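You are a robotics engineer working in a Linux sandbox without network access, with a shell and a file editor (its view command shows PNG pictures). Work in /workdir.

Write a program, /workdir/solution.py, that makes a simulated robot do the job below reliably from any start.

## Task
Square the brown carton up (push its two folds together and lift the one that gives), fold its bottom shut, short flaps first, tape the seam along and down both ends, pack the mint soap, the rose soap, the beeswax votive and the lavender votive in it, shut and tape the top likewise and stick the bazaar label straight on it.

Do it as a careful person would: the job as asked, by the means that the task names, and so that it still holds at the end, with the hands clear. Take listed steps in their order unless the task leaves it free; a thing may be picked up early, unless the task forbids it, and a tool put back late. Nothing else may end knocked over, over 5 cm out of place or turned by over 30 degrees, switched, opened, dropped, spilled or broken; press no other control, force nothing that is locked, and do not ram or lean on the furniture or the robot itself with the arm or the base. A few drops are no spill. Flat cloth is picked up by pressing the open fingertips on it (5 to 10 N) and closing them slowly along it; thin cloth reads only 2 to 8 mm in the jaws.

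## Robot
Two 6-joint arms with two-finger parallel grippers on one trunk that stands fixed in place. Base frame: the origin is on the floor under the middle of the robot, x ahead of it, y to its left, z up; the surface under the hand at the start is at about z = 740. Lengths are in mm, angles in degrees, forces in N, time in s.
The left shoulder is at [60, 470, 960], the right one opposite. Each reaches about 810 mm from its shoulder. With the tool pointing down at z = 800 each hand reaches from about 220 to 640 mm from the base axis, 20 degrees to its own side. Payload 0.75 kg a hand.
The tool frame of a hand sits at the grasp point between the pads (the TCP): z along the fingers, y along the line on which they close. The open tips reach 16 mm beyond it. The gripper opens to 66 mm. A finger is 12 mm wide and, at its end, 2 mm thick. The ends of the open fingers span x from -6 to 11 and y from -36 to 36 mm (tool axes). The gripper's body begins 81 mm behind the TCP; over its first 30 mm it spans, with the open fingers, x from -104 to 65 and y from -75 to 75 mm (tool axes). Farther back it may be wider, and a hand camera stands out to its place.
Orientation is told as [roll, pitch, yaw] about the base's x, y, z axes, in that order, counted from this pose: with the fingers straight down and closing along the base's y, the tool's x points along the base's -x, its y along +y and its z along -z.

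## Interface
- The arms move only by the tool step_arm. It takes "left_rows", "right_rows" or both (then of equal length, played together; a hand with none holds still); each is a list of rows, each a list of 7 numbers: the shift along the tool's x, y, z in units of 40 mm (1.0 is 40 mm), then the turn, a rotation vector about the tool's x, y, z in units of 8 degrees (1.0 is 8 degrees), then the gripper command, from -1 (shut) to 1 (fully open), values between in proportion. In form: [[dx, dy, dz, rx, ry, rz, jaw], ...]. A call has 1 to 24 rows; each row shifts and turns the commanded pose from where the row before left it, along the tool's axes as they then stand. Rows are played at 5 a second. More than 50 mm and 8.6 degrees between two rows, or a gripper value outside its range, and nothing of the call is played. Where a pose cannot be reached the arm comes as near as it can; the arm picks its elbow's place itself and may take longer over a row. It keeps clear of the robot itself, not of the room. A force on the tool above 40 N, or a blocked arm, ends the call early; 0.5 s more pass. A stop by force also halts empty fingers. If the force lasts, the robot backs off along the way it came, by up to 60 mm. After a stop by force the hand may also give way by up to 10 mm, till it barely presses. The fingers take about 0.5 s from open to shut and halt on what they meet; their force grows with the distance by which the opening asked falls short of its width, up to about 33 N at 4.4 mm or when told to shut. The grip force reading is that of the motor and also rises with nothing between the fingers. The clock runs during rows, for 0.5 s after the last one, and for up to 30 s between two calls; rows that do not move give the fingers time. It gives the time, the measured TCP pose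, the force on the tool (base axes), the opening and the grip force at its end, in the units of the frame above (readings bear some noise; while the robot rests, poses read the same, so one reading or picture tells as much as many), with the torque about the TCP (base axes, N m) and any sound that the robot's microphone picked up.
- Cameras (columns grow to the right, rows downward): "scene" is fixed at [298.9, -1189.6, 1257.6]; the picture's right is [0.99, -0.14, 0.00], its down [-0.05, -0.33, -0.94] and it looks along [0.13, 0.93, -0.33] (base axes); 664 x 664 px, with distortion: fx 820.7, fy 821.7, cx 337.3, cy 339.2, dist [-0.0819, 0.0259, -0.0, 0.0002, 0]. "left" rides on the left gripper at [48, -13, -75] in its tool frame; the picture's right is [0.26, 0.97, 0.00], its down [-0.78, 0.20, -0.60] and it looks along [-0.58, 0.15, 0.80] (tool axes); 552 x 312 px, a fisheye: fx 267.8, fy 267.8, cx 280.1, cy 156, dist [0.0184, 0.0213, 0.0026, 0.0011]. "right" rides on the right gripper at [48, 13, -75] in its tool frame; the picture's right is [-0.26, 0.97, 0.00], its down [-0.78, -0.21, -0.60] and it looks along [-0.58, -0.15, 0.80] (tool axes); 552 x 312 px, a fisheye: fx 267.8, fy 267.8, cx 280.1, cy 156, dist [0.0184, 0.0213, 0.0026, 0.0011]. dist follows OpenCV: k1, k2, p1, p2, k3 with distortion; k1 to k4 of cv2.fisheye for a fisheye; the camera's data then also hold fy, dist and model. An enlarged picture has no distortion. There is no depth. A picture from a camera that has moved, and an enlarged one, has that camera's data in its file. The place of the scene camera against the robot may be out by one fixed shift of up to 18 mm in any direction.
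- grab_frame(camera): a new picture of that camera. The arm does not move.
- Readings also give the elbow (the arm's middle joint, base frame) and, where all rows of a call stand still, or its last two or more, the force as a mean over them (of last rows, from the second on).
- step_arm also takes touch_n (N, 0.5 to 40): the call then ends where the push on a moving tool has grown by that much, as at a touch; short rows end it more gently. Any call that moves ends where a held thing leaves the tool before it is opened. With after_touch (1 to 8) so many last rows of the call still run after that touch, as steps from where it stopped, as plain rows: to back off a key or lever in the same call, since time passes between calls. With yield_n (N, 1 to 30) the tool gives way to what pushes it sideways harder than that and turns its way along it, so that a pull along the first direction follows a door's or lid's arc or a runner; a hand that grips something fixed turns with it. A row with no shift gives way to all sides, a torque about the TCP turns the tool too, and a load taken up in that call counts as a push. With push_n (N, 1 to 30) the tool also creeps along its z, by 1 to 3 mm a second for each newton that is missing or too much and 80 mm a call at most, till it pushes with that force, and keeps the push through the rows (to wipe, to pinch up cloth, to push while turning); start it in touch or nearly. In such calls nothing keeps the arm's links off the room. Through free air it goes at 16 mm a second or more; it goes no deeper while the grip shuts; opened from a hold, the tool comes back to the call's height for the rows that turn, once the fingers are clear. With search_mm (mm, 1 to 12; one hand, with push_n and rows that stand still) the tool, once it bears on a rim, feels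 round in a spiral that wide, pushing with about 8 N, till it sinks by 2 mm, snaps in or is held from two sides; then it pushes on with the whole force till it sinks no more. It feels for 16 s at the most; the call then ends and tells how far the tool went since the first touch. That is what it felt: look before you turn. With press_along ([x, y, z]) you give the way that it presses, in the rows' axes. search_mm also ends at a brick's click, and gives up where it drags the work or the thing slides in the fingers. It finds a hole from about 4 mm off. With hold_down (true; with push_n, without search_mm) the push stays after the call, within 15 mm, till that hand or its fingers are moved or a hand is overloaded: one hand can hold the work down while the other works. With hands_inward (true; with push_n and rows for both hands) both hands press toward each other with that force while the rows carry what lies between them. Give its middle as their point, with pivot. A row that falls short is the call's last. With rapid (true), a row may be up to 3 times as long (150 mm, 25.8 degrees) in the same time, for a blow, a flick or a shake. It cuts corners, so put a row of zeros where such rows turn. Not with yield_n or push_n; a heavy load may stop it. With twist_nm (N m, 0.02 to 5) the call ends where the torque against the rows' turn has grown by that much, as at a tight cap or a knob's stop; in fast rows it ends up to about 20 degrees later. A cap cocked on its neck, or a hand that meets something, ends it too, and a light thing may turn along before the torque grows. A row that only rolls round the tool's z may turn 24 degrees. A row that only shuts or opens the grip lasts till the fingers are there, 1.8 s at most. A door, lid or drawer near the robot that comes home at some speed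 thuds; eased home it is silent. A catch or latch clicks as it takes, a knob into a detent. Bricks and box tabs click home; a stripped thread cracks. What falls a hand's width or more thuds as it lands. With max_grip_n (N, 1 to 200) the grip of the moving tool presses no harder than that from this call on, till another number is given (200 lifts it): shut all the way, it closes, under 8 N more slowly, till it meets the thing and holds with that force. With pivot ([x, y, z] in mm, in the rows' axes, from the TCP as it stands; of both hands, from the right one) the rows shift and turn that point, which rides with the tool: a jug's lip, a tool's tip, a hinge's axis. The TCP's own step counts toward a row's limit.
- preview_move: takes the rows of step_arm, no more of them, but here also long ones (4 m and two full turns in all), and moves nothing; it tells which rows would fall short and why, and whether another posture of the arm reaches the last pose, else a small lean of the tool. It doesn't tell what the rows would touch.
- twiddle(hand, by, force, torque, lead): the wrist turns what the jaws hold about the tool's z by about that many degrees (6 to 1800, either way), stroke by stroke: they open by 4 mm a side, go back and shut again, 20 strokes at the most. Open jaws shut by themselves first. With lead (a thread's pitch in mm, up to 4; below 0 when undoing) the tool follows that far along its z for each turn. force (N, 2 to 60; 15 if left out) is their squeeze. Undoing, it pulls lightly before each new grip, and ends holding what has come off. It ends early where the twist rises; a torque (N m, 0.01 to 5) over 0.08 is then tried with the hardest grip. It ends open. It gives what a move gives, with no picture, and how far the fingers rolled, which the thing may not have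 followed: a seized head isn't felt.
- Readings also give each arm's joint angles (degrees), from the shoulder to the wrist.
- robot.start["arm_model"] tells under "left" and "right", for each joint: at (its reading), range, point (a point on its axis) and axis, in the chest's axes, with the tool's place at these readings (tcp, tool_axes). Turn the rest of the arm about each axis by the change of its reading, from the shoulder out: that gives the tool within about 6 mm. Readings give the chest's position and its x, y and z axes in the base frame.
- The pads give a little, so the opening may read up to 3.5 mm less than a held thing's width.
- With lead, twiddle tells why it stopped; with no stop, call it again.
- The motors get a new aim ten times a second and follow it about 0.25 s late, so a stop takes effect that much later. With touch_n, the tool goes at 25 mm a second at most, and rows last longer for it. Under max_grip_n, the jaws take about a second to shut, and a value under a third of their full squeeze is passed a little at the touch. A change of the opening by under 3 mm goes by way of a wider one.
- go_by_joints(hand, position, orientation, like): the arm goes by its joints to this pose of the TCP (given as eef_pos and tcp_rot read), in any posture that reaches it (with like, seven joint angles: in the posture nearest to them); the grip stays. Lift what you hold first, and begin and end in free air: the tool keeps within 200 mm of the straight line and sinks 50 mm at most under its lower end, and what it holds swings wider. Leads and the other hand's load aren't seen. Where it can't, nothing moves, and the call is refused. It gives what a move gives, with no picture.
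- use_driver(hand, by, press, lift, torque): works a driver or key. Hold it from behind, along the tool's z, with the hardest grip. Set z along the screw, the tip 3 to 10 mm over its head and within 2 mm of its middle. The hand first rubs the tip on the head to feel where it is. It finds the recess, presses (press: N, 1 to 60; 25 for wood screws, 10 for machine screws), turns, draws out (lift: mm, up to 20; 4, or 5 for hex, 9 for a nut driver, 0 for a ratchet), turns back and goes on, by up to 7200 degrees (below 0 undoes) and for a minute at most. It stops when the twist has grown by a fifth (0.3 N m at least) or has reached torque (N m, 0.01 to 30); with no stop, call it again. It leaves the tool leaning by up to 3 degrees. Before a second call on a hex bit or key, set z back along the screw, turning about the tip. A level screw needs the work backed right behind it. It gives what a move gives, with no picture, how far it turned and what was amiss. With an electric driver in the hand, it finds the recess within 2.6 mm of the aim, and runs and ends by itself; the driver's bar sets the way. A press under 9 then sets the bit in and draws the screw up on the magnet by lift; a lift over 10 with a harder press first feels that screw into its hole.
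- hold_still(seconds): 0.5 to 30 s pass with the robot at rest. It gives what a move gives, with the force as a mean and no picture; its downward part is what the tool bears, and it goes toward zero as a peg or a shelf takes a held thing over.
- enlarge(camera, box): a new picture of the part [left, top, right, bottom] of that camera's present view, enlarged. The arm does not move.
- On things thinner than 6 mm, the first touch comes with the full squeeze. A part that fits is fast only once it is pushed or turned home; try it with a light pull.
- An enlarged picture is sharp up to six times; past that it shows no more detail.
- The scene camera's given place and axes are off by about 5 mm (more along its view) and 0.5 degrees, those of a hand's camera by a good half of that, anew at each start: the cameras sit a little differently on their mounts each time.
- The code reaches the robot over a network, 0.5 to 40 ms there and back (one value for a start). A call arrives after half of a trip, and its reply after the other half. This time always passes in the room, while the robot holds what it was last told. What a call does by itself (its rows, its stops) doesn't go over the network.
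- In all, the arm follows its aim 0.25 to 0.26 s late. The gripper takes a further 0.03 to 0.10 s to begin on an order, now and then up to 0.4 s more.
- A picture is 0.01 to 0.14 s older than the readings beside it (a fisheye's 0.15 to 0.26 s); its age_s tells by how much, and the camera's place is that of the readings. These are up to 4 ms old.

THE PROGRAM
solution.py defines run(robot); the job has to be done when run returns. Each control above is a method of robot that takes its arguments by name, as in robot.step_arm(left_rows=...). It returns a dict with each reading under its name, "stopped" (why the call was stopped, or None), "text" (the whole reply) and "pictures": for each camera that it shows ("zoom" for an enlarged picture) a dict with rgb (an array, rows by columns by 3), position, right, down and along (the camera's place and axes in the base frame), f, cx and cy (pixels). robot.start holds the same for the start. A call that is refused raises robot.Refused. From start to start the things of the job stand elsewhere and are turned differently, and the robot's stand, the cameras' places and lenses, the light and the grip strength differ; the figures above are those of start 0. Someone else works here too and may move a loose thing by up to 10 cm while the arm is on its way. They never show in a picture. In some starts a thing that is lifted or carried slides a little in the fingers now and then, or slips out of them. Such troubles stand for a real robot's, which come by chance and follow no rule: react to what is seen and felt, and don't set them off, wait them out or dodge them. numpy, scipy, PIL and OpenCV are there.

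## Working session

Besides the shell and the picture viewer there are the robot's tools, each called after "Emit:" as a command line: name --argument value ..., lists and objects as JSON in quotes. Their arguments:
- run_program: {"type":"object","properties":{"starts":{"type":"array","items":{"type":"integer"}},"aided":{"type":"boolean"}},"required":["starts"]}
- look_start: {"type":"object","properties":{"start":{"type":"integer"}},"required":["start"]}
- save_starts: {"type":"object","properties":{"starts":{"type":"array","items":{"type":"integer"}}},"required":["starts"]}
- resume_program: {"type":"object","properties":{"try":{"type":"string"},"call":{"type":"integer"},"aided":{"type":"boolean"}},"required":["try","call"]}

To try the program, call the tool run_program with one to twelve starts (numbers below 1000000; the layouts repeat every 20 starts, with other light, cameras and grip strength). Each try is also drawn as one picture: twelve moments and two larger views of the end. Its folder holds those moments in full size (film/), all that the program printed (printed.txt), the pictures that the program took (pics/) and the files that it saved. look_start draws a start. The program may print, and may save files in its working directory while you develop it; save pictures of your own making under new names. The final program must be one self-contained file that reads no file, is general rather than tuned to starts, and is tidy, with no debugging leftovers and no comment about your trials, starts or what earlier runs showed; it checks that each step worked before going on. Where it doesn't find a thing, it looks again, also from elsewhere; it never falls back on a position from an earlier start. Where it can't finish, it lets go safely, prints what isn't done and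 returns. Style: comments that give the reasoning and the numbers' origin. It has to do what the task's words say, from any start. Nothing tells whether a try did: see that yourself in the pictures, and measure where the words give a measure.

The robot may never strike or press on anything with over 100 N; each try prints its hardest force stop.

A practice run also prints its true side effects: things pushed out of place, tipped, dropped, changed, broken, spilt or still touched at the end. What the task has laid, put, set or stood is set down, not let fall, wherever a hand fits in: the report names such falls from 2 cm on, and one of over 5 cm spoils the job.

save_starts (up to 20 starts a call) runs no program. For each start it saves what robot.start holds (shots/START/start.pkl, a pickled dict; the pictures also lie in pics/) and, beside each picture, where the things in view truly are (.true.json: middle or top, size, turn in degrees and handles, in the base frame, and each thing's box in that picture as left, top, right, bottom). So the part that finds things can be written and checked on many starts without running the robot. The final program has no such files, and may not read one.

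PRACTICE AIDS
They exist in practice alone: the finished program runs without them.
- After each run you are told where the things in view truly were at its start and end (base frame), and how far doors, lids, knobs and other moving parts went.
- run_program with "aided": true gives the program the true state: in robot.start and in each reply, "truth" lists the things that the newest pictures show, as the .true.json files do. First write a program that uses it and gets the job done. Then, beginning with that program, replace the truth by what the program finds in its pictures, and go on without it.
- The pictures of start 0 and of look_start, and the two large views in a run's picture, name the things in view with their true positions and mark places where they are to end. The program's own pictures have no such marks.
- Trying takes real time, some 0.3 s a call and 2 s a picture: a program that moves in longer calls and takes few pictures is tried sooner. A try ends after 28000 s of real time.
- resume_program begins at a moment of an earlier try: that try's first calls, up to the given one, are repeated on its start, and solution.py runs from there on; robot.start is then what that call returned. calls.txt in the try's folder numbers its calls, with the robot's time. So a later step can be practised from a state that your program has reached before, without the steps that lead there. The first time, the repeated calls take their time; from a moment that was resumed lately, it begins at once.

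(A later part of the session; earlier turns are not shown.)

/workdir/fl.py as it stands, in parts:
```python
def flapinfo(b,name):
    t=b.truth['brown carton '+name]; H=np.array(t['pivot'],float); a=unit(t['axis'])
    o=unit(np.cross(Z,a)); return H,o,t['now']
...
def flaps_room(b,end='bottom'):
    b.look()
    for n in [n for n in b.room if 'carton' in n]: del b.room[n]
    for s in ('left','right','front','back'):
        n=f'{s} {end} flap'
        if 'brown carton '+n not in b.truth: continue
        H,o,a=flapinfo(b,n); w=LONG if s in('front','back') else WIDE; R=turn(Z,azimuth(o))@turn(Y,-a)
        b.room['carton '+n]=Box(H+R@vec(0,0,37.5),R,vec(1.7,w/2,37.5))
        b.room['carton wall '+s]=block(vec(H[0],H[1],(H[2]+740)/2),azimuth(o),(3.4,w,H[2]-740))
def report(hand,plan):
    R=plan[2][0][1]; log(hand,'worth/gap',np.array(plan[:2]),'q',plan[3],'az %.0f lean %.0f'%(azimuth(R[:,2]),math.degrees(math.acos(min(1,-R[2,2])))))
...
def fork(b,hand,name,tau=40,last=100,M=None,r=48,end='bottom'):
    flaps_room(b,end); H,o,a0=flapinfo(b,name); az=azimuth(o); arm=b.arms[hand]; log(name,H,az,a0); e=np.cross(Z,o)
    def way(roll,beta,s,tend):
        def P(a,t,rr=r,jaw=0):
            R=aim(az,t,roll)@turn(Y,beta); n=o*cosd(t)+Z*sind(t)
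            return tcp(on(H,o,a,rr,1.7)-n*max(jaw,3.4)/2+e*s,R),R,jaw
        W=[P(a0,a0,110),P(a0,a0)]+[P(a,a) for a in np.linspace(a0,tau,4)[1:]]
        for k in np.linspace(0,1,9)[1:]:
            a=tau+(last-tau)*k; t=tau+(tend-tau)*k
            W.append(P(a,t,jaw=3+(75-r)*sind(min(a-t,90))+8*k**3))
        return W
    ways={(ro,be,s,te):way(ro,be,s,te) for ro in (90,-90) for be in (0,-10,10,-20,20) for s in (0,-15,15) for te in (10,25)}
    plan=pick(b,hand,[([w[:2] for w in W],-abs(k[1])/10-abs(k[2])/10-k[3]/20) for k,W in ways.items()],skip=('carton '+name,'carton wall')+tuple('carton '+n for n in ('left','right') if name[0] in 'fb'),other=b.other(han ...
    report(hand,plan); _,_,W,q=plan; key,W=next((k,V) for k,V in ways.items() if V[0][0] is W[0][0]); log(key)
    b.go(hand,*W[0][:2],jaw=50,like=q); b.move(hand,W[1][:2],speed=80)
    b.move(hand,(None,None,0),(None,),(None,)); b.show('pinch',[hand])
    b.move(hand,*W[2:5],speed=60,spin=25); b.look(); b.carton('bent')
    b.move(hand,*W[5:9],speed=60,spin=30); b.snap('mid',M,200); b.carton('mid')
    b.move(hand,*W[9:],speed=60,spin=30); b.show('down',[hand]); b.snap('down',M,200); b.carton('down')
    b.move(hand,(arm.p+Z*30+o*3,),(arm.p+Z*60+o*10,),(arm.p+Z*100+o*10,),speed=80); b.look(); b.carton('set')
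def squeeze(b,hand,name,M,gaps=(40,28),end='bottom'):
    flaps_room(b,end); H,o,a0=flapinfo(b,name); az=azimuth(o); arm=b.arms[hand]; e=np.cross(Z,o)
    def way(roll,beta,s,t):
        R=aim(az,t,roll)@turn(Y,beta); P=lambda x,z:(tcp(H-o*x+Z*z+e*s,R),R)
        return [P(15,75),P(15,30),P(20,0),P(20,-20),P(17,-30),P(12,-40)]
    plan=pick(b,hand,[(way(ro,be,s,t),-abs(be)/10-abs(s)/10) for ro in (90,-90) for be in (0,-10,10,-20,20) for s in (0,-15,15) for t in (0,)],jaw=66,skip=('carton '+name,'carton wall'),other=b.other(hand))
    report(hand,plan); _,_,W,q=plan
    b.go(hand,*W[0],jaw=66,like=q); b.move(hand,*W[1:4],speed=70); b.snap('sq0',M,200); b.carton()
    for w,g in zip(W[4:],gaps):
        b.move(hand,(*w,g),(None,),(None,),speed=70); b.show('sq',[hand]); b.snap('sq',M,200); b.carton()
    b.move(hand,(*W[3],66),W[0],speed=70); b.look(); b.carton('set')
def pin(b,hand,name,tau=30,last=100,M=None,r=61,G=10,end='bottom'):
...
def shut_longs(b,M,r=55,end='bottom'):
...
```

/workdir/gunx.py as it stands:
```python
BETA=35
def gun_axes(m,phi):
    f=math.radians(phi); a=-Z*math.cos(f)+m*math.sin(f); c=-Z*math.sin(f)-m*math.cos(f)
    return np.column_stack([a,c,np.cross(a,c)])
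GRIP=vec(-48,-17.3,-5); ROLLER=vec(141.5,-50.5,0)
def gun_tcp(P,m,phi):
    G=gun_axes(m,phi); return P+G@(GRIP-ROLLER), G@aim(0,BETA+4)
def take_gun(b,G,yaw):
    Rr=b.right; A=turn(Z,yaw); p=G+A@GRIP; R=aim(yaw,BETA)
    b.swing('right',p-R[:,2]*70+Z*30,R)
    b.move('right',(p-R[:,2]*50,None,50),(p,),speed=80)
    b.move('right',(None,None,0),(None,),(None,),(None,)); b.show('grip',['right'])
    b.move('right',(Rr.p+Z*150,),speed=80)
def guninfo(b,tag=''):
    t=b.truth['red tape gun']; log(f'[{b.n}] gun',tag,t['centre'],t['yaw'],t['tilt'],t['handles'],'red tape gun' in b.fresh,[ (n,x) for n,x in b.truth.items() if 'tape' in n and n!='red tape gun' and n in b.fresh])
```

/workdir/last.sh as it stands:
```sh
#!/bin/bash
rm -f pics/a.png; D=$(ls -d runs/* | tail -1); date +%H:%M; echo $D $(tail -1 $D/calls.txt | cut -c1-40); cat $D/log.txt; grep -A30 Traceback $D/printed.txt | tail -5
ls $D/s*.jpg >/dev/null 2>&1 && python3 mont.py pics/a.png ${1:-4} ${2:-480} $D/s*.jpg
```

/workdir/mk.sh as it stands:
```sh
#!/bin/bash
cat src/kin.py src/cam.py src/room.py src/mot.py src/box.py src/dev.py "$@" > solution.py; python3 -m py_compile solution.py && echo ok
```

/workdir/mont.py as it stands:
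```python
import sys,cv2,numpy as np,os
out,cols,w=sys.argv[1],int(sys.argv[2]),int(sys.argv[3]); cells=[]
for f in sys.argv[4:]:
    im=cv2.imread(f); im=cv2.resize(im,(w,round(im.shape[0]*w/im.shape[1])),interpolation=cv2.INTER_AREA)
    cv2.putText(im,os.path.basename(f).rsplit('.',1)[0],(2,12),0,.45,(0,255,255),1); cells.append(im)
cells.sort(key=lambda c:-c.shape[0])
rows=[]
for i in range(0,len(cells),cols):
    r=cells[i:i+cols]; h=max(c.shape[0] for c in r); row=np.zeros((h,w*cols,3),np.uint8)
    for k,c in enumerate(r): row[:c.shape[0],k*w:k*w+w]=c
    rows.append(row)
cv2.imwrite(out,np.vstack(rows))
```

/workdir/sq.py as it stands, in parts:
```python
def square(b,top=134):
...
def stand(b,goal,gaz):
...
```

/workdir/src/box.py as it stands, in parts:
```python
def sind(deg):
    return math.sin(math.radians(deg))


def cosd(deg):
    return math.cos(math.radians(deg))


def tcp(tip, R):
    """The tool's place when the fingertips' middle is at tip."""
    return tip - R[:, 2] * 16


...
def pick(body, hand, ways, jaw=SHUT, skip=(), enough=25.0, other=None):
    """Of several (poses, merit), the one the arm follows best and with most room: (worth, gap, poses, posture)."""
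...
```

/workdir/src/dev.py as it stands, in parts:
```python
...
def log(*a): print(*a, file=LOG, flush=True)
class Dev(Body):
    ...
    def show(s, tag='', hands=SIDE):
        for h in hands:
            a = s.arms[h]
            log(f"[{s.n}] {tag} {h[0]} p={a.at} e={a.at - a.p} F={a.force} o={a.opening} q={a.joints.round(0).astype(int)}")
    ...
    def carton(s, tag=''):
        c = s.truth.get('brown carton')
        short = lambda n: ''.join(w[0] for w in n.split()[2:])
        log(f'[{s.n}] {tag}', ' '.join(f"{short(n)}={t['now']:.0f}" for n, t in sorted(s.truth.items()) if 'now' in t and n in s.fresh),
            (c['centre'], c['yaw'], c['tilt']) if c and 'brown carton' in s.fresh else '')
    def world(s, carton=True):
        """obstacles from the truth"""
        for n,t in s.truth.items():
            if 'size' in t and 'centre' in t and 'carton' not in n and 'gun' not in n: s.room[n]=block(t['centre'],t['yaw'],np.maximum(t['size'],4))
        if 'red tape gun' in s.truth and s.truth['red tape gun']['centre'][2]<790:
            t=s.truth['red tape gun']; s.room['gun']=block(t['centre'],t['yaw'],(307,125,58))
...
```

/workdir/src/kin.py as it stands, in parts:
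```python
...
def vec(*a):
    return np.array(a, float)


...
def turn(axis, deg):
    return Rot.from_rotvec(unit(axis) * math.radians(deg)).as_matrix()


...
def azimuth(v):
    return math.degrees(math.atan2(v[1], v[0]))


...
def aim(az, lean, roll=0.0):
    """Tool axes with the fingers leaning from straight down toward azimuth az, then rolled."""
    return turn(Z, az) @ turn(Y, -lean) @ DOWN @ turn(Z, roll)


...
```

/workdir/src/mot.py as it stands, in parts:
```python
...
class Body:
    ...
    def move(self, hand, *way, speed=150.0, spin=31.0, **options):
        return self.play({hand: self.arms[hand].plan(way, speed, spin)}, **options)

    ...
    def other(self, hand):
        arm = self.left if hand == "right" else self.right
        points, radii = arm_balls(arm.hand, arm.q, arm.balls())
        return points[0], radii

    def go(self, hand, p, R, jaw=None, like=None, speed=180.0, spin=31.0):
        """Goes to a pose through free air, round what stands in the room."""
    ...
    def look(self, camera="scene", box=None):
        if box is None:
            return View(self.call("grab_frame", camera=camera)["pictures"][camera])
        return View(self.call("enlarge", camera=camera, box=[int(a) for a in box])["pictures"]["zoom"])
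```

View /workdir/pics/a.png

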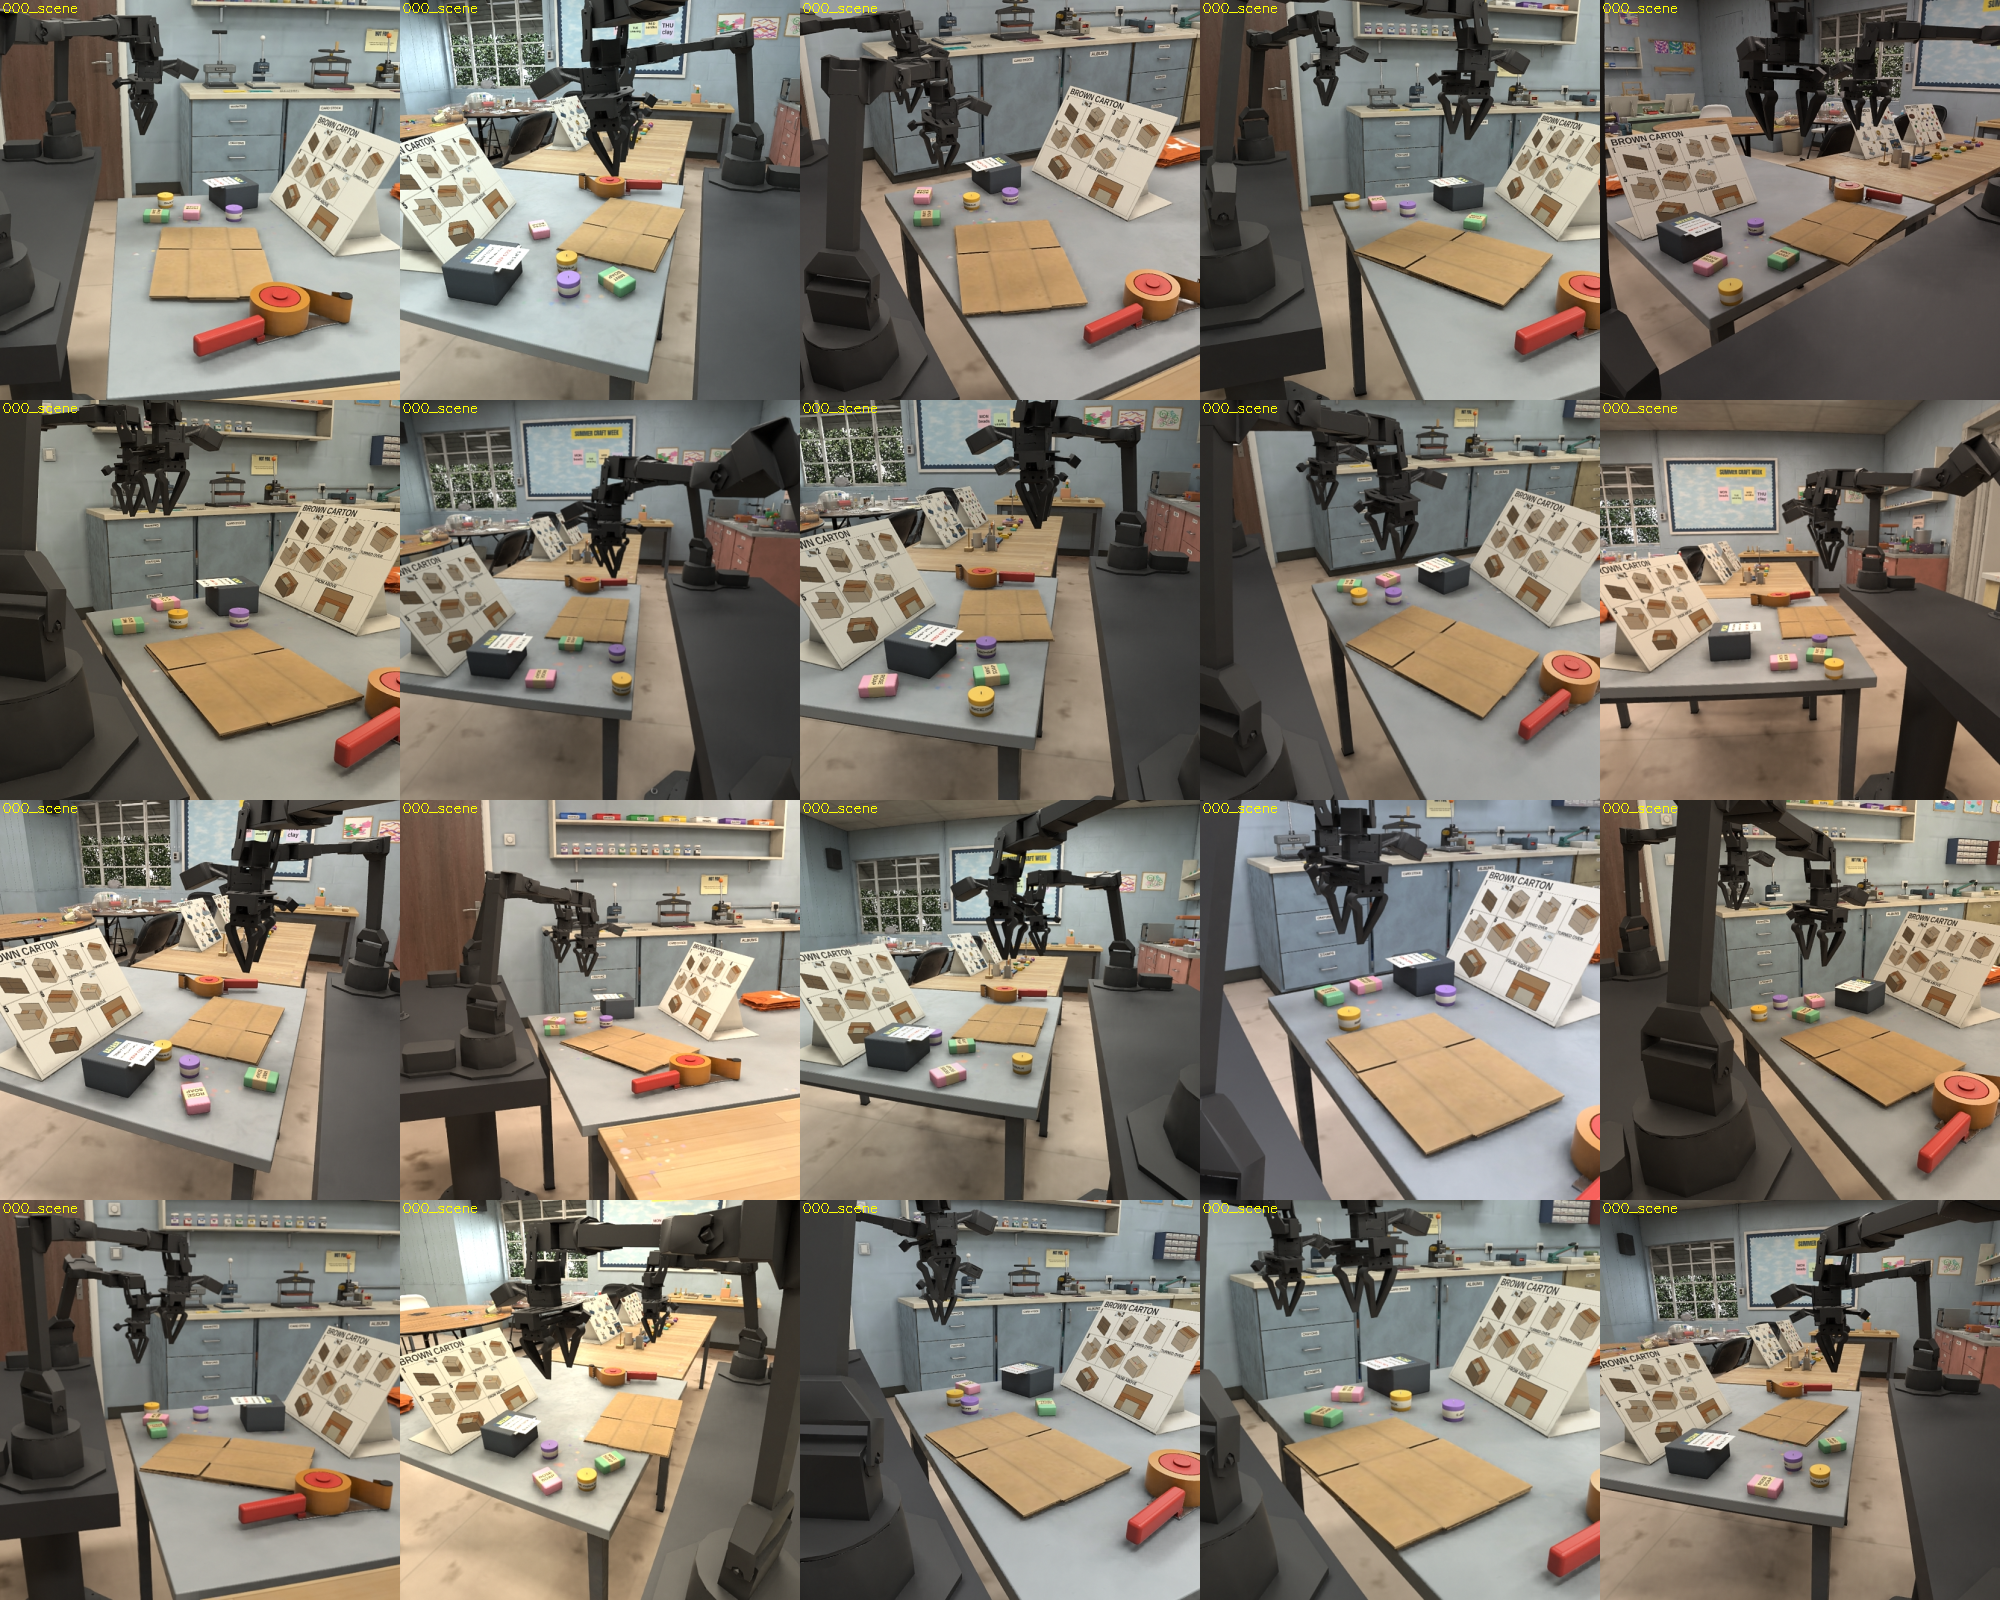

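```bash
cd /workdir && cat > exp.py <<'E'
def run(robot):
    b=Dev(robot); square(b); stand(b,(415,-190),139); M=vec(420,-190,900)
    for n in ('left bottom flap','right bottom flap'):
        pin(b,'right',n,M=M,G=7); squeeze(b,'right',n,M,gaps=(28,13))
    log('LONG'); shut_longs(b,M)
E
sed -i "s/b.snap('mid',M,200); //; s/b.snap('sq0',M,200); /b.look(); /; s/b.snap('sq',M,200); /b.look(); /" fl.py
sed -i "s/b.snap('\(pre\|pinch\|lift\|hang\|over\|down\|rel\)',[^;]*,2[0-9]0)/b.look()/g" sq.py
./mk.sh gunx.py sq.py fl.py tp.py exp.py
```

```text
ok
```

Emit:
run_program --starts '[13]' --aided true

```text
start 13: the program ran to its end; ended at 145 s after 128 calls; force stops 0; side effects: bazaar carton back bottom is still touched; bazaar carton front bottom is still touched; picture: runs/043_start13/film.png
truly, at the start (base frame, mm): brown carton middle [460.0, -50.0, 742.0], turned -90.0 degrees; mint soap middle [413.0, 246.0, 753.0], turned -174.0 degrees; brown carton inside top [415.0, -50.0, 818.0], turned -90.0 degrees; rose soap middle [516.0, 263.0, 753.0], turned -86.0 degrees; beeswax votive middle [401.0, 97.0, 758.0], turned 82.0 degrees; lavender votive middle [643.0, 102.0, 758.0], turned 173.0 degrees; bazaar label middle [625.0, 220.0, 815.0], turned -90.0 degrees; brown carton front bottom flap middle [371.0, -50.0, 742.0], turned to 0.0 degrees (shut 90.0, open 0.0); brown carton left bottom flap middle [375.0, -15.0, 748.0], turned to 0.0 degrees (shut 90.0, open 0.0); brown carton back bottom flap middle [371.0, -200.0, 751.0], turned to 0.0 degrees (shut 90.0, open 0.0); brown carton left wall middle [460.0, -15.0, 748.0], turned to 2.0 degrees (shut 90.0, open 0.0); brown carton back wall middle [460.0, -200.0, 751.0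], turned to 178.0 degrees (shut 90.0, open 0.0); brown carton right bottom flap middle [375.0, -235.0, 744.0], turned to -0.0 degrees (shut 90.0, open 0.0); label feeder middle [651.0, 220.0, 777.0], turned -90.0 degrees; brown carton right wall middle [460.0, -235.0, 744.0], turned to 2.0 degrees (shut 90.0, open 0.0); brown carton left top flap middle [545.0, -15.0, 748.0], turned to 0.0 degrees (shut 90.0, open 0.0)
truly, at the end (base frame, mm): brown carton middle [508.0, -70.0, 866.0], turned 135.0 degrees; mint soap middle [413.0, 246.0, 753.0], turned -174.0 degrees; beeswax votive middle [402.0, 119.0, 758.0], turned 81.0 degrees; lavender votive middle [643.0, 102.0, 758.0], turned 173.0 degrees; brown carton back bottom flap middle [399.0, -171.0, 961.0], turned to 1.4 degrees (shut 90.0, open 0.0); brown carton front bottom flap middle [508.0, -71.0, 955.0], turned to 7.0 degrees (shut 90.0, open 0.0); brown carton back wall middle [396.0, -174.0, 872.0], turned to 92.3 degrees (shut 90.0, open 0.0); brown carton right wall middle [373.0, -43.0, 869.0], turned to 87.7 degrees (shut 90.0, open 0.0); brown carton left bottom flap middle [506.0, -172.0, 916.0], turned to 89.9 degrees (shut 90.0, open 0.0); brown carton front top flap middle [503.0, -75.0, 778.0], turned to 5.3 degrees (shut 90.0, open 0.0); brown carton right top flap middle [371.0, -45.0, 784.0], turned to -0.1 degrees (shut 90.0, open 0.0); brown carton left wall middle [531.0, -201.0, 869.0], turned to 87.7 degrees (shut 90.0, open 0.0); brown carton back top flap middle [392.0, -177.0, 783.0], turned to -1.4 degrees (shut 90.0, open 0.0); brown carton left top flap middle [528.0, -203.0, 784.0], turned to 0.3 degrees (shut 90.0, open 0.0); label feeder middle [651.0, 220.0, 777.0], turned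 -90.0 degrees; red tape gun middle [504.0, -451.0, 769.0], turned 10.0 degrees
truly, parts that move: brown carton front bottom flap turns from 90 (shut) to 0 (open) degrees: 0 at the start, -7.4 to 19.1 on the way, 7 at the end; brown carton left bottom flap turns from 90 (shut) to 0 (open) degrees: 0 at the start, -1.3 to 165.8 on the way, 89.9 at the end; brown carton back bottom flap turns from 90 (shut) to 0 (open) degrees: 0 at the start, -2.1 to 5.8 on the way, 1.4 at the end; brown carton left wall turns from 90 (shut) to 0 (open) degrees: 2 at the start, 2 to 135 on the way, 87.7 at the end; brown carton back wall turns from 90 (shut) to 0 (open) degrees: 178 at the start, 45 to 178 on the way, 92.3 at the end; brown carton right bottom flap turns from 90 (shut) to 0 (open) degrees: -0 at the start, -0 to 134.6 on the way, 73.9 at the end; brown carton right wall turns from 90 (shut) to 0 (open) degrees: 2 at the start, 2 to 135 on the way, 87.7 at the end; brown carton left top flap turns from 90 (shut) to 0 (open) degrees: 0 at the start, 0 to 0.3 on the way, 0.3 at the end
```

```bash
cd /workdir && ./last.sh 4 400 | grep -v " [lr] p=" | cut -c1-170
```

```text
19:59
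runs/043_start13 128 144.7 s grab_frame
[14] feel right True [ 457.2 -341.   751.2] lag [-0.7  0.  -0.3 -0.4  0.5  0.  -0.4 -0.1  1.8  3.6] F [-10.2  -2.8  13.7]
[25] feel left True [455.7  80.  748.9] lag [-2.1 -0.9 -1.2 -0.9 -1.3 -1.2 -1.7 -0.4  1.6] F [-10.1   6.8   8.5]
[35] feel right True [ 458.1 -305.5  758.1] lag [0.1 0.3 0.9 1.  0.8 1.4 1.9 1.4 1.5 5. ] F [-6.1 -4.4  4.1]
[37]  btf=0 bw=178 ftf=0 lbf=0 ltf=0 lw=2 rbf=-0 rtf=-0 rw=2 ([462.0, -36.0, 742.0], -91.0, 0)
[39]  btf=0 bw=178 ftf=0 lbf=0 ltf=0 lw=2 rbf=-0 rtf=-0 rw=2 ([462.0, -35.0, 749.0], -91.0, 4)
[41]  btf=0 bw=169 ftf=0 lbf=0 ltf=0 lw=11 rbf=-0 rtf=-0 rw=11 ([462.0, -36.0, 742.0], -91.0, 0)
[43]  btf=0 bw=168 ftf=0 lbf=0 ltf=0 lw=12 rbf=-0 rtf=-0 rw=12 ([463.0, -36.0, 747.0], -91.0, 3)
[45]  btf=0 bw=151 ftf=0 lbf=0 ltf=0 lw=29 rbf=-0 rtf=-0 rw=29 ([463.0, -35.0, 749.0], -90.0, 4)
[47]  btf=0 bw=123 ftf=0 lbf=0 ltf=0 lw=57 rbf=-0 rtf=-0 rw=57 ([463.0, -36.0, 742.0], -91.0, 0)
[49]  bbf=0 btf=0 bw=92 lbf=0 ltf=0 lw=88 rbf=-0 rtf=-0 rw=88 ([463.0, -37.0, 743.0], -90.0, 0)
[52]  bbf=0 btf=0 bw=91 lbf=0 ltf=0 lw=89 rbf=-0 rtf=-0 rw=89 ([463.0, -37.0, 742.0], -90.0, 0)
[54]  bbf=0 btf=0 bw=45 lbf=0 ltf=0 lw=135 rbf=-0 rtf=-0 rw=135 ([469.0, -47.0, 749.0], -90.0, 4)
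[56]  bbf=0 btf=0 bw=100 lbf=0 ltf=0 lw=80 rbf=-0 rtf=-0 rw=80 ([467.0, -50.0, 742.0], -89.0, 0)
[(inf, None, 90), (0.0, array([ 82.8,  22.6, 110. , -91.9,  80.6,  42.5]), -90)]
[63]  bbf=-2 btf=0 bw=100 fbf=0 lbf=0 ltf=0 lw=80 rbf=-0 rtf=-0 rw=80 ([467.0, -50.0, 742.0], -89.0, 0)
[65]  bbf=1 btf=0 bw=101 fbf=0 lbf=0 ltf=0 lw=79 rbf=-0 rtf=-0 rw=79 ([447.0, -55.0, 776.0], -89.0, 7)
[67]  bbf=-2 btf=0 bw=101 fbf=0 lbf=0 ltf=0 lw=79 rbf=-0 rtf=-0 rw=79 ([240.0, -100.0, 955.0], -88.0, 94)
[69]  bbf=-2 btf=0 bw=101 fbf=0 ftf=0 lbf=0 ltf=0 lw=79 rbf=-0 rtf=-0 rw=79 ([494.0, -154.0, 922.0], 139.0, 92)
[71]  bbf=-2 btf=0 bw=101 fbf=0 lbf=0 ltf=0 lw=79 rbf=-0 rtf=-0 rw=79 ([494.0, -155.0, 878.0], 139.0, 92)
[73]  bbf=-1 btf=0 bw=101 fbf=0 lbf=0 lw=79 rbf=-0 rtf=-0 rw=79 ([496.0, -151.0, 866.0], 139.0, 90)
left wall [ 521. -273.  866.]
right wall [ 352. -126.  866.]
back wall [ 376. -247.  866.]
left bottom flap [ 521. -273.  913.] -51.87481802870425 0.0
right worth/gap [19.5 22.5] q [ 22.4  25.   59.5   2.7  85.9 -15.6] az 38 lean 10
(-90, -10, 15, 10)
[79] bent bbf=-1 btf=1 bw=101 fbf=-1 ftf=1 lbf=19 ltf=0 lw=79 rbf=-0 rw=79 ([492.0, -147.0, 866.0], 140.0, 90)
[80] mid bbf=-1 btf=-1 bw=101 fbf=-7 ftf=2 lbf=43 ltf=0 lw=79 rbf=-0 rw=79 ([493.0, -145.0, 866.0], 140.0, 90)
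[82] down bbf=-1 btf=-6 bw=93 fbf=-2 ftf=7 lbf=68 ltf=0 lw=87 rbf=-0 rw=87 ([510.0, -132.0, 867.0], 132.0, 90)
[84] set bbf=-1 btf=2 bw=94 fbf=-1 ftf=0 lbf=51 ltf=0 lw=86 rbf=-0 rw=86 ([501.0, -136.0, 866.0], 132.0, 90)
right worth/gap [-0.6  0.9] q [ 26.1  32.1  53.8   0.   94.1 -12. ] az 0 lean 0
[88]  bbf=-1 btf=1 bw=93 fbf=-2 ftf=1 lbf=106 ltf=0 lw=87 rbf=-0 rw=87 ([502.0, -134.0, 866.0], 131.0, 90)
[90]  bbf=-1 btf=0 bw=93 fbf=-2 ftf=1 lbf=136 ltf=0 lw=87 rbf=-0 rw=87 ([498.0, -128.0, 866.0], 132.0, 90)
[92]  bbf=-1 btf=0 bw=94 fbf=-1 ftf=1 lbf=166 ltf=0 lw=86 rbf=-0 rw=86 ([497.0, -128.0, 866.0], 132.0, 90)
[94] set bbf=-1 bw=93 fbf=-1 ftf=1 lbf=102 ltf=-0 lw=87 rbf=-0 rw=87 ([499.0, -130.0, 866.0], 131.0, 90)
right bottom flap [366. -93. 913.] 128.12518197129575 -0.0
right worth/gap [11.2 13.2] q [50.6 30.7 49.5 -0.  99.9 12.4] az 0 lean 0
(90, 0, -15, 10)
[100] bent bbf=-1 btf=0 bw=93 fbf=-1 ftf=1 lbf=91 lw=87 rbf=15 rtf=-0 rw=87 ([514.0, -146.0, 866.0], 131.0, 90)
[101] mid bbf=-1 btf=-0 bw=93 fbf=-1 ftf=2 lbf=90 lw=87 rbf=36 rtf=-0 rw=87 ([518.0, -150.0, 866.0], 131.0, 90)
[103] down bbf=-1 btf=-2 bw=93 fbf=-1 ftf=4 lbf=90 lw=87 rbf=75 rtf=-0 rw=87 ([513.0, -138.0, 875.0], 131.0, 90)
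[105] set bbf=-1 btf=1 bw=93 fbf=-1 ftf=0 lbf=90 lw=87 rbf=47 rtf=-0 rw=87 ([512.0, -147.0, 866.0], 132.0, 90)
right worth/gap [-1.9 -0.4] q [46.4 27.4 61.6 -0.  91.   7.4] az 0 lean 0
[109]  bbf=-1 btf=-3 bw=93 fbf=-1 ftf=5 lbf=90 lw=87 rbf=92 rtf=-0 rw=87 ([505.0, -128.0, 867.0], 133.0, 90)
[111]  bbf=-1 btf=-4 bw=92 fbf=-1 ftf=6 lbf=90 lw=88 rbf=107 rtf=-0 rw=88 ([510.0, -130.0, 866.0], 133.0, 90)
[113]  bbf=-1 btf=-1 bw=93 fbf=-1 ftf=1 lbf=90 lw=87 rbf=135 rtf=-0 rw=87 ([493.0, -118.0, 866.0], 133.0, 90)
[115] set bbf=-1 btf=-0 bw=93 fbf=-1 ftf=1 lbf=90 lw=87 rbf=73 rtf=-0 rw=87 ([471.0, -94.0, 866.0], 133.0, 90)
LONG
left worth/gap [-10.4  -6.4] q [36.3 36.1 68.1 69.2 57.8 88.5] az -97 lean 65
right worth/gap [5.8 9.8] q [ 29.7 -12.9 122.   40.8  52.1 -73.7] az 83 lean 40
[120]  bbf=6 btf=-2 bw=91 fbf=14 ftf=11 lbf=90 lw=89 rbf=74 rtf=-0 rw=89 ([498.0, -80.0, 865.0], 134.0, 90)
[122]  bbf=0 btf=-5 bw=93 fbf=19 ftf=19 lbf=90 lw=87 rbf=74 rtf=-0 rw=87 ([512.0, -69.0, 862.0], 134.0, 89)
  [123] STOP stopped in row 3 (left hand): the arm was blocked; the commanded pose is no [466.3 -23.  951.9] [ 365.9 -152.4  928.8]
[124]  bbf=2 btf=-6 bw=92 fbf=8 ftf=6 lbf=90 lw=88 rbf=74 rtf=-0 rw=88 ([514.0, -66.0, 866.0], 134.0, 90)
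[128] held bbf=1 btf=-1 bw=92 fbf=7 ftf=5 lbf=90 ltf=0 lw=88 rbf=74 rtf=-0 rw=88 ([508.0, -70.0, 866.0], 135.0, 88)
```

```bash
cd /workdir && grep " [lr] p=" runs/043_start13/log.txt | tail -16 | cut -c1-150
```

```text
[77] pinch r p=[ 530.9 -265.5  985.6] e=[ 0.3 -0.  -4.2] F=[0.6 0.3 0.7] o=2.7 q=[ 22  25  69   3  77 -16]
[81] down r p=[ 497.  -206.9  948.4] e=[ 9.4  3.7 31.7] F=[-1.   1.1 29.6] o=22.0 q=[ 35  22  83 -12  61  -1]
[89] sq r p=[ 516.6 -240.6  903.5] e=[0.3 3.8 4.5] F=[1.5 1.4 7.8] o=28.3 q=[ 26  34  70   0  76 -12]
[91] sq r p=[ 519.4 -245.2  893.3] e=[0.  3.1 4.3] F=[2.6 1.6 8.3] o=11.9 q=[ 26  35  70   0  74 -12]
[98] pinch r p=[380.3 -85.1 990.8] e=[ 2.5 -1.4  0.8] F=[7.3 9.  0.6] o=2.9 q=[50 29 61  0 89 13]
[102] down r p=[ 425.4 -132.4  939.2] e=[ 4.5  6.2 22.3] F=[ 1.2  1.4 17.7] o=27.3 q=[38 27 75 12 74 -2]
[110] sq r p=[ 401.3 -103.2  927.1] e=[ 0.9 12.6 28.1] F=[ 3.3  5.8 30.3] o=28.5 q=[47 29 74  1 73  8]
[112] sq r p=[ 399.9 -112.4  891.5] e=[ 2.7 -0.5  2.5] F=[1.9 1.5 8.5] o=13.6 q=[46 31 77  0 71  8]
[120]  l p=[442.4 -38.2 973.4] e=[36.3 21.5  7. ] F=[10.9  6.4 11. ] o=0.1 q=[40 37 74 76 48 82]
[120]  r p=[ 356.2 -164.   964.8] e=[-6.2 -2.1 -7. ] F=[-14.7 -15.    4.6] o=0.1 q=[ 32   2 115  44  46 -78]
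[122]  l p=[456.2 -30.1 961.2] e=[57.  36.   4.7] F=[11.2  9.5 11.1] o=0.1 q=[39 38 75 77 46 81]
[122]  r p=[ 365.2 -152.7  929.3] e=[-11.7  -4.3  -6.7] F=[-14.6 -17.8  19.5] o=0.1 q=[ 33   8 115  47  42 -84]
[124]  l p=[466.3 -23.  951.9] e=[0. 0. 0.] F=[-1.1  2.4 -2.1] o=0.1 q=[38 38 75 77 45 80]
[124]  r p=[ 365.9 -152.4  928.8] e=[0. 0. 0.] F=[-0.7 -1.7  1.2] o=0.1 q=[ 33   8 115  48  42 -86]
[128]  l p=[460.7 -16.1 929.8] e=[ -5.6   6.9 -22.1] F=[ 1.7 -0.4  2.8] o=0.1 q=[38 39 76 74 45 80]
[128]  r p=[ 366.3 -153.5  985.1] e=[ 0.4 -1.1 -3.7] F=[-0.8 -0.5 -5.9] o=0.1 q=[ 33   3 109  40  50 -74]
```

View /workdir/pics/a.png

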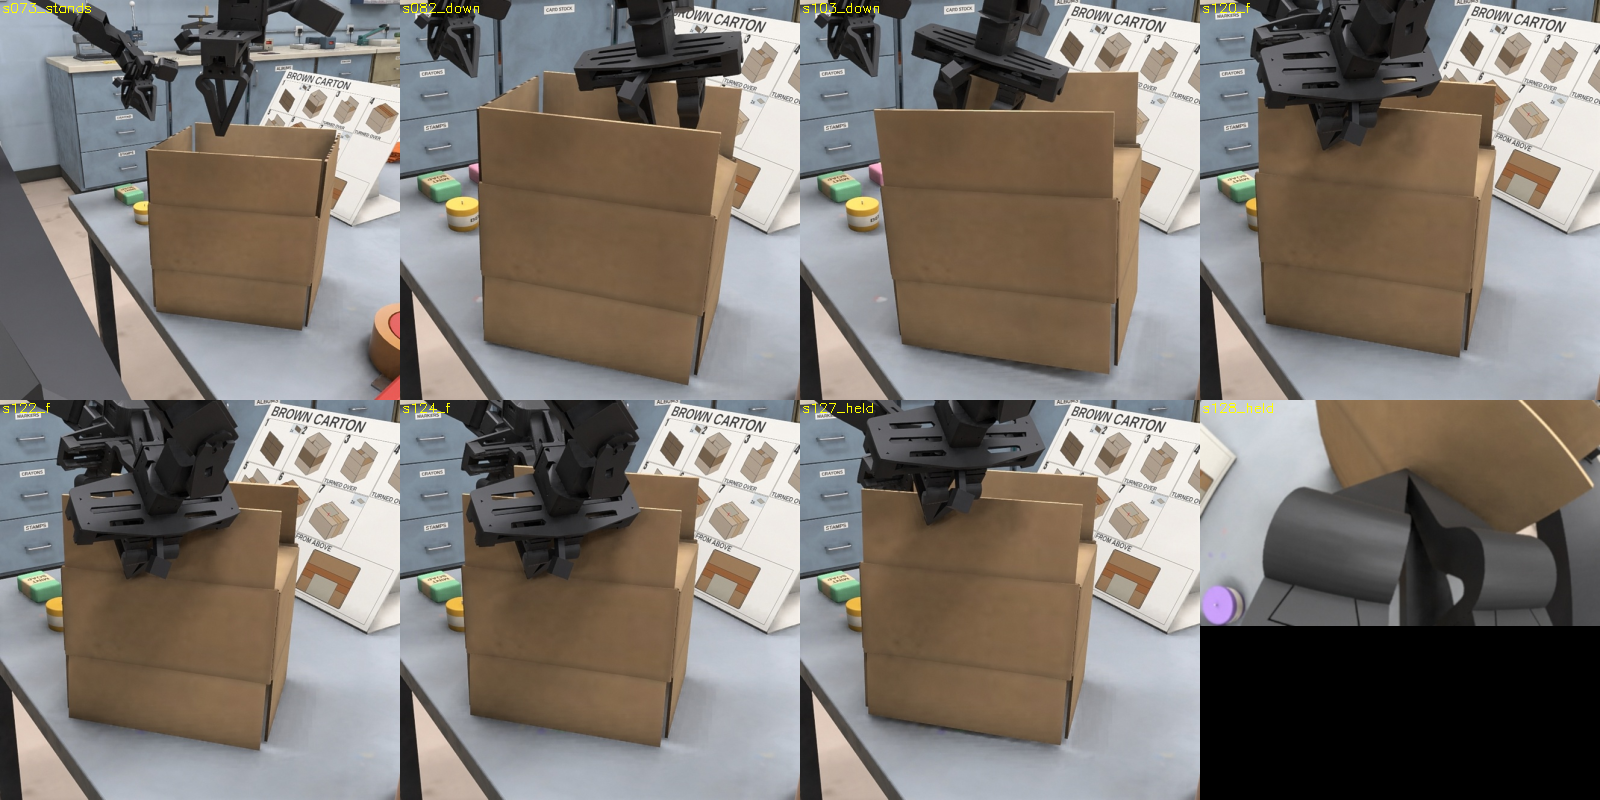

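```bash
cd /workdir
cat >> fl.py <<'E'
def squeeze(b,hand,name,M,r=43,end='bottom'):
    flaps_room(b,end); H,o,a0=flapinfo(b,name); az=azimuth(o); arm=b.arms[hand]; e=np.cross(Z,o)
    def way(roll,beta,s):
        R=aim(az,0,roll)@turn(Y,beta)
        def P(x,z,jaw): return (tcp(H-o*(x-jaw/2)+Z*z+e*s,R),R,jaw)
        W=[P(r*sind(a0)-3,80,66),P(r*sind(a0)-3,r*cosd(a0)+12,66)]
        W+=[P(r*sind(a),r*cosd(a)+2,66) for a in np.linspace(a0,110,5)]
        return W+[P(33,-28,45),P(21,-37,26),P(9,-40,10)]
    ways={(ro,be,s):way(ro,be,s) for ro in (90,-90) for be in (0,-10,10) for s in (0,-12,12)}
    plan=pick(b,hand,[([w[:2] for w in W],-abs(k[1])/10-abs(k[2])/10) for k,W in ways.items()],jaw=66,skip=('carton '+name,'carton wall'),other=b.other(hand))
    report(hand,plan); _,_,W,q=plan; key,W=next((k,V) for k,V in ways.items() if V[0][0] is W[0][0]); log(key)
    b.go(hand,*W[0][:2],jaw=66,like=q); b.move(hand,*W[1:7],speed=70); b.show('sq',[hand]); b.look(); b.carton()
    b.move(hand,*W[7:],(None,),(None,),speed=70); b.show('sq',[hand]); b.look(); b.carton()
    b.move(hand,W[8],W[7],W[6],W[5],(W[0][0]+Z*10,),speed=70); b.look(); b.carton('set')
E
cat > exp.py <<'E'
def run(robot):
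    b=Dev(robot); b.look(); b.world(); M=vec(440,-190,900)
    squeeze(b,'right','right bottom flap',M)
    log('LONG'); shut_longs(b,M)
E
./mk.sh gunx.py sq.py fl.py tp.py exp.py
```

```text
ok
```

Emit:
resume_program --try "043_start13" --call 105 --aided true

```text
start 13: the program ran to its end; ended at 156 s after 24 calls; force stops 0; side effects: bazaar carton back bottom is still touched; bazaar carton front bottom is still touched; picture: runs/044_start13/film.png
truly, at the start (base frame, mm): brown carton middle [460.0, -50.0, 742.0], turned -90.0 degrees; mint soap middle [413.0, 246.0, 753.0], turned -174.0 degrees; brown carton inside top [415.0, -50.0, 818.0], turned -90.0 degrees; rose soap middle [516.0, 263.0, 753.0], turned -86.0 degrees; beeswax votive middle [401.0, 97.0, 758.0], turned 82.0 degrees; lavender votive middle [643.0, 102.0, 758.0], turned 173.0 degrees; bazaar label middle [625.0, 220.0, 815.0], turned -90.0 degrees; brown carton front bottom flap middle [371.0, -50.0, 742.0], turned to 0.0 degrees (shut 90.0, open 0.0); brown carton left bottom flap middle [375.0, -15.0, 748.0], turned to 0.0 degrees (shut 90.0, open 0.0); brown carton back bottom flap middle [371.0, -200.0, 751.0], turned to 0.0 degrees (shut 90.0, open 0.0); brown carton left wall middle [460.0, -15.0, 748.0], turned to 2.0 degrees (shut 90.0, open 0.0); brown carton back wall middle [460.0, -200.0, 751.0], turned to 178.0 degrees (shut 90.0, open 0.0); brown carton right bottom flap middle [375.0, -235.0, 744.0], turned to -0.0 degrees (shut 90.0, open 0.0); label feeder middle [651.0, 220.0, 777.0], turned -90.0 degrees; brown carton right wall middle [460.0, -235.0, 744.0], turned to 2.0 degrees (shut 90.0, open 0.0); brown carton left top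 flap middle [545.0, -15.0, 748.0], turned to 0.0 degrees (shut 90.0, open 0.0)
truly, at the end (base frame, mm): brown carton middle [536.0, -82.0, 866.0], turned 137.0 degrees; mint soap middle [413.0, 246.0, 753.0], turned -174.0 degrees; rose soap middle [516.0, 263.0, 753.0], turned -86.0 degrees; beeswax votive middle [402.0, 118.0, 758.0], turned 81.0 degrees; lavender votive middle [643.0, 102.0, 758.0], turned 173.0 degrees; brown carton back bottom flap middle [427.0, -190.0, 956.0], turned to 0.7 degrees (shut 90.0, open 0.0); brown carton front bottom flap middle [536.0, -83.0, 955.0], turned to 1.2 degrees (shut 90.0, open 0.0); brown carton right wall middle [400.0, -60.0, 867.0], turned to 87.7 degrees (shut 90.0, open 0.0); brown carton back wall middle [426.0, -190.0, 867.0], turned to 92.3 degrees (shut 90.0, open 0.0); brown carton left bottom flap middle [539.0, -189.0, 932.0], turned to 60.2 degrees (shut 90.0, open 0.0); brown carton front top flap middle [535.0, -83.0, 778.0], turned to 0.8 degrees (shut 90.0, open 0.0); brown carton right top flap middle [400.0, -60.0, 782.0], turned to -0.0 degrees (shut 90.0, open 0.0); brown carton left wall middle [562.0, -213.0, 867.0], turned to 87.7 degrees (shut 90.0, open 0.0); brown carton back top flap middle [426.0, -191.0, 778.0], turned to -1.3 degrees (shut 90.0, open 0.0); brown carton left top flap middle [562.0, -213.0, 782.0], turned to 0.0 degrees (shut 90.0, open 0.0); label feeder middle [651.0, 220.0, 777.0], turned -90.0 degrees
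truly, parts that move: brown carton front bottom flap turns from 90 (shut) to 0 (open) degrees: 0 at the start, -8.1 to 9.8 on the way, 1.2 at the end; brown carton left bottom flap turns from 90 (shut) to 0 (open) degrees: 0 at the start, -1.5 to 102.9 on the way, 60.2 at the end; brown carton back bottom flap turns from 90 (shut) to 0 (open) degrees: 0 at the start, -2 to 0.8 on the way, 0.7 at the end; brown carton left wall turns from 90 (shut) to 0 (open) degrees: 2 at the start, 2 to 135 on the way, 87.7 at the end; brown carton back wall turns from 90 (shut) to 0 (open) degrees: 178 at the start, 45 to 178 on the way, 92.3 at the end; brown carton right bottom flap turns from 90 (shut) to 0 (open) degrees: -0 at the start, -0 to 102.6 on the way, 102.6 at the end; brown carton right wall turns from 90 (shut) to 0 (open) degrees: 2 at the start, 2 to 135 on the way, 87.7 at the end; brown carton left top flap turns from 90 (shut) to 0 (open) degrees: 0 at the start, 0 to 0 on the way, 0 at the end
```

```bash
cd /workdir && ./last.sh 4 400 | cut -c1-150
```

```text
20:04
runs/044_start13 129 156.1 s grab_frame
right worth/gap [-2.4 -1.2] q [  51.9   24.6   65.2    0.    90.2 -166.3] az 0 lean 0
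(-90, 0, 12)
[5] sq r p=[ 364.7 -103.8  921.2] e=[ 0.6 -0.6  4.9] F=[1.  0.6 7.1] o=66.1 q=[  50   26   80    0   74 -167]
[6]  bbf=-2 btf=-0 bw=93 fbf=-1 ftf=1 lbf=60 lw=87 rtf=-0 rw=87 ([503.0, -125.0, 866.0], 131.0, 90)
  [7] STOP stopped in row 6 (right hand): the held thing left the tool; the commanded   [361.6 -97.  897.1]
[7] sq r p=[361.6 -97.  897.1] e=[0. 0. 0.] F=[ 1.2  1.8 11.2] o=13.7 q=[  51   28   82    0   69 -167]
[8]  bbf=-1 btf=-0 bw=94 fbf=-1 ftf=2 lbf=60 ltf=0 lw=86 rtf=-0 rw=86 ([504.0, -123.0, 866.0], 132.0, 90)
[10] set bbf=-1 btf=-0 bw=93 fbf=-1 ftf=1 lbf=60 lw=87 rtf=-0 rw=87 ([498.0, -116.0, 866.0], 131.0, 90)
LONG
left worth/gap [5.7 9.7] q [35.8 47.3 47.7 64.6 64.  96.9] az -99 lean 65
right worth/gap [19.8 21.8] q [ 43.9 -14.7 119.5  -2.3  45.3   4.5] az 41 lean 30
[16]  bbf=1 btf=-0 bw=88 fbf=10 ftf=6 lbf=60 ltf=0 lw=92 rtf=-0 rw=92 ([520.0, -93.0, 866.0], 135.0, 90)
[16]  l p=[472.6 -53.5 971.9] e=[38.  25.5  5.5] F=[11.6  4.7  4.3] o=0.0 q=[39 46 58 69 54 90]
[16]  r p=[ 377.  -179.9  960.7] e=[ -4.4  -5.6 -12.7] F=[-15.8 -15.    0.2] o=0.0 q=[ 43   1 113  -2  38   4]
  [17] STOP stopped in row 6 (left hand): the arm was blocked; the commanded pose is no [493.3 -39.8 968.4] [ 390.5 -167.7  930.3]
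[18]  bbf=0 btf=-7 bw=88 fbf=4 ftf=3 lbf=60 ltf=0 lw=92 rtf=-0 rw=92 ([536.0, -84.0, 866.0], 134.0, 90)
[18]  l p=[493.3 -39.8 968.4] e=[0. 0. 0.] F=[ 4.2 -1.9  0.7] o=0.0 q=[37 46 58 71 52 89]
[18]  r p=[ 390.5 -167.7  930.3] e=[0. 0. 0.] F=[-2.5 -1.4  2.8] o=0.0 q=[ 43   6 113  -2  33   4]
  [19] STOP stopped in row 5 (left hand): the arm was blocked; the commanded pose is no [493.5 -37.6 941.1] [ 390.7 -167.9  930.4]
[20]  bbf=0 btf=-6 bw=88 fbf=2 ftf=1 lbf=60 ltf=0 lw=92 rtf=-0 rw=92 ([535.0, -83.0, 866.0], 135.0, 90)
[20]  l p=[493.5 -37.6 941.1] e=[0. 0. 0.] F=[-3.6  4.3 -2.3] o=0.0 q=[37 47 61 71 50 88]
[20]  r p=[ 390.7 -167.9  930.4] e=[0. 0. 0.] F=[-3.1 -2.8  2.1] o=0.0 q=[ 43   6 113  -2  33   4]
[24] held bbf=1 btf=-1 bw=92 fbf=1 ftf=1 lbf=60 lw=88 rtf=-0 rw=88 ([536.0, -82.0, 866.0], 137.0, 90)
[24]  l p=[489.9 -31.5 921.4] e=[ -3.6   6.1 -19.7] F=[-0.2 -0.9  1.9] o=0.0 q=[37 48 62 67 50 89]
[24]  r p=[ 390.1 -168.2  986.9] e=[-0.6 -0.3 -3.5] F=[-0.5  0.8 -4.7] o=0.0 q=[ 43   2 106  -2  44   3]
```

```bash
cd /workdir && cat > exp.py <<'E'
def run(robot):
    b=Dev(robot); b.look(); b.world(); M=vec(440,-190,900)
    for k in range(2):
        for n in ('left bottom flap','right bottom flap'):
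            b.look('right'); b.look(); a=flapinfo(b,n)[2] if 'brown carton '+n in b.truth else 99; log(n,a)
            if a<86: squeeze(b,'right',n,M)
    log('LONG'); shut_longs(b,M)
E
./mk.sh gunx.py sq.py fl.py tp.py exp.py
```

```text
ok
```

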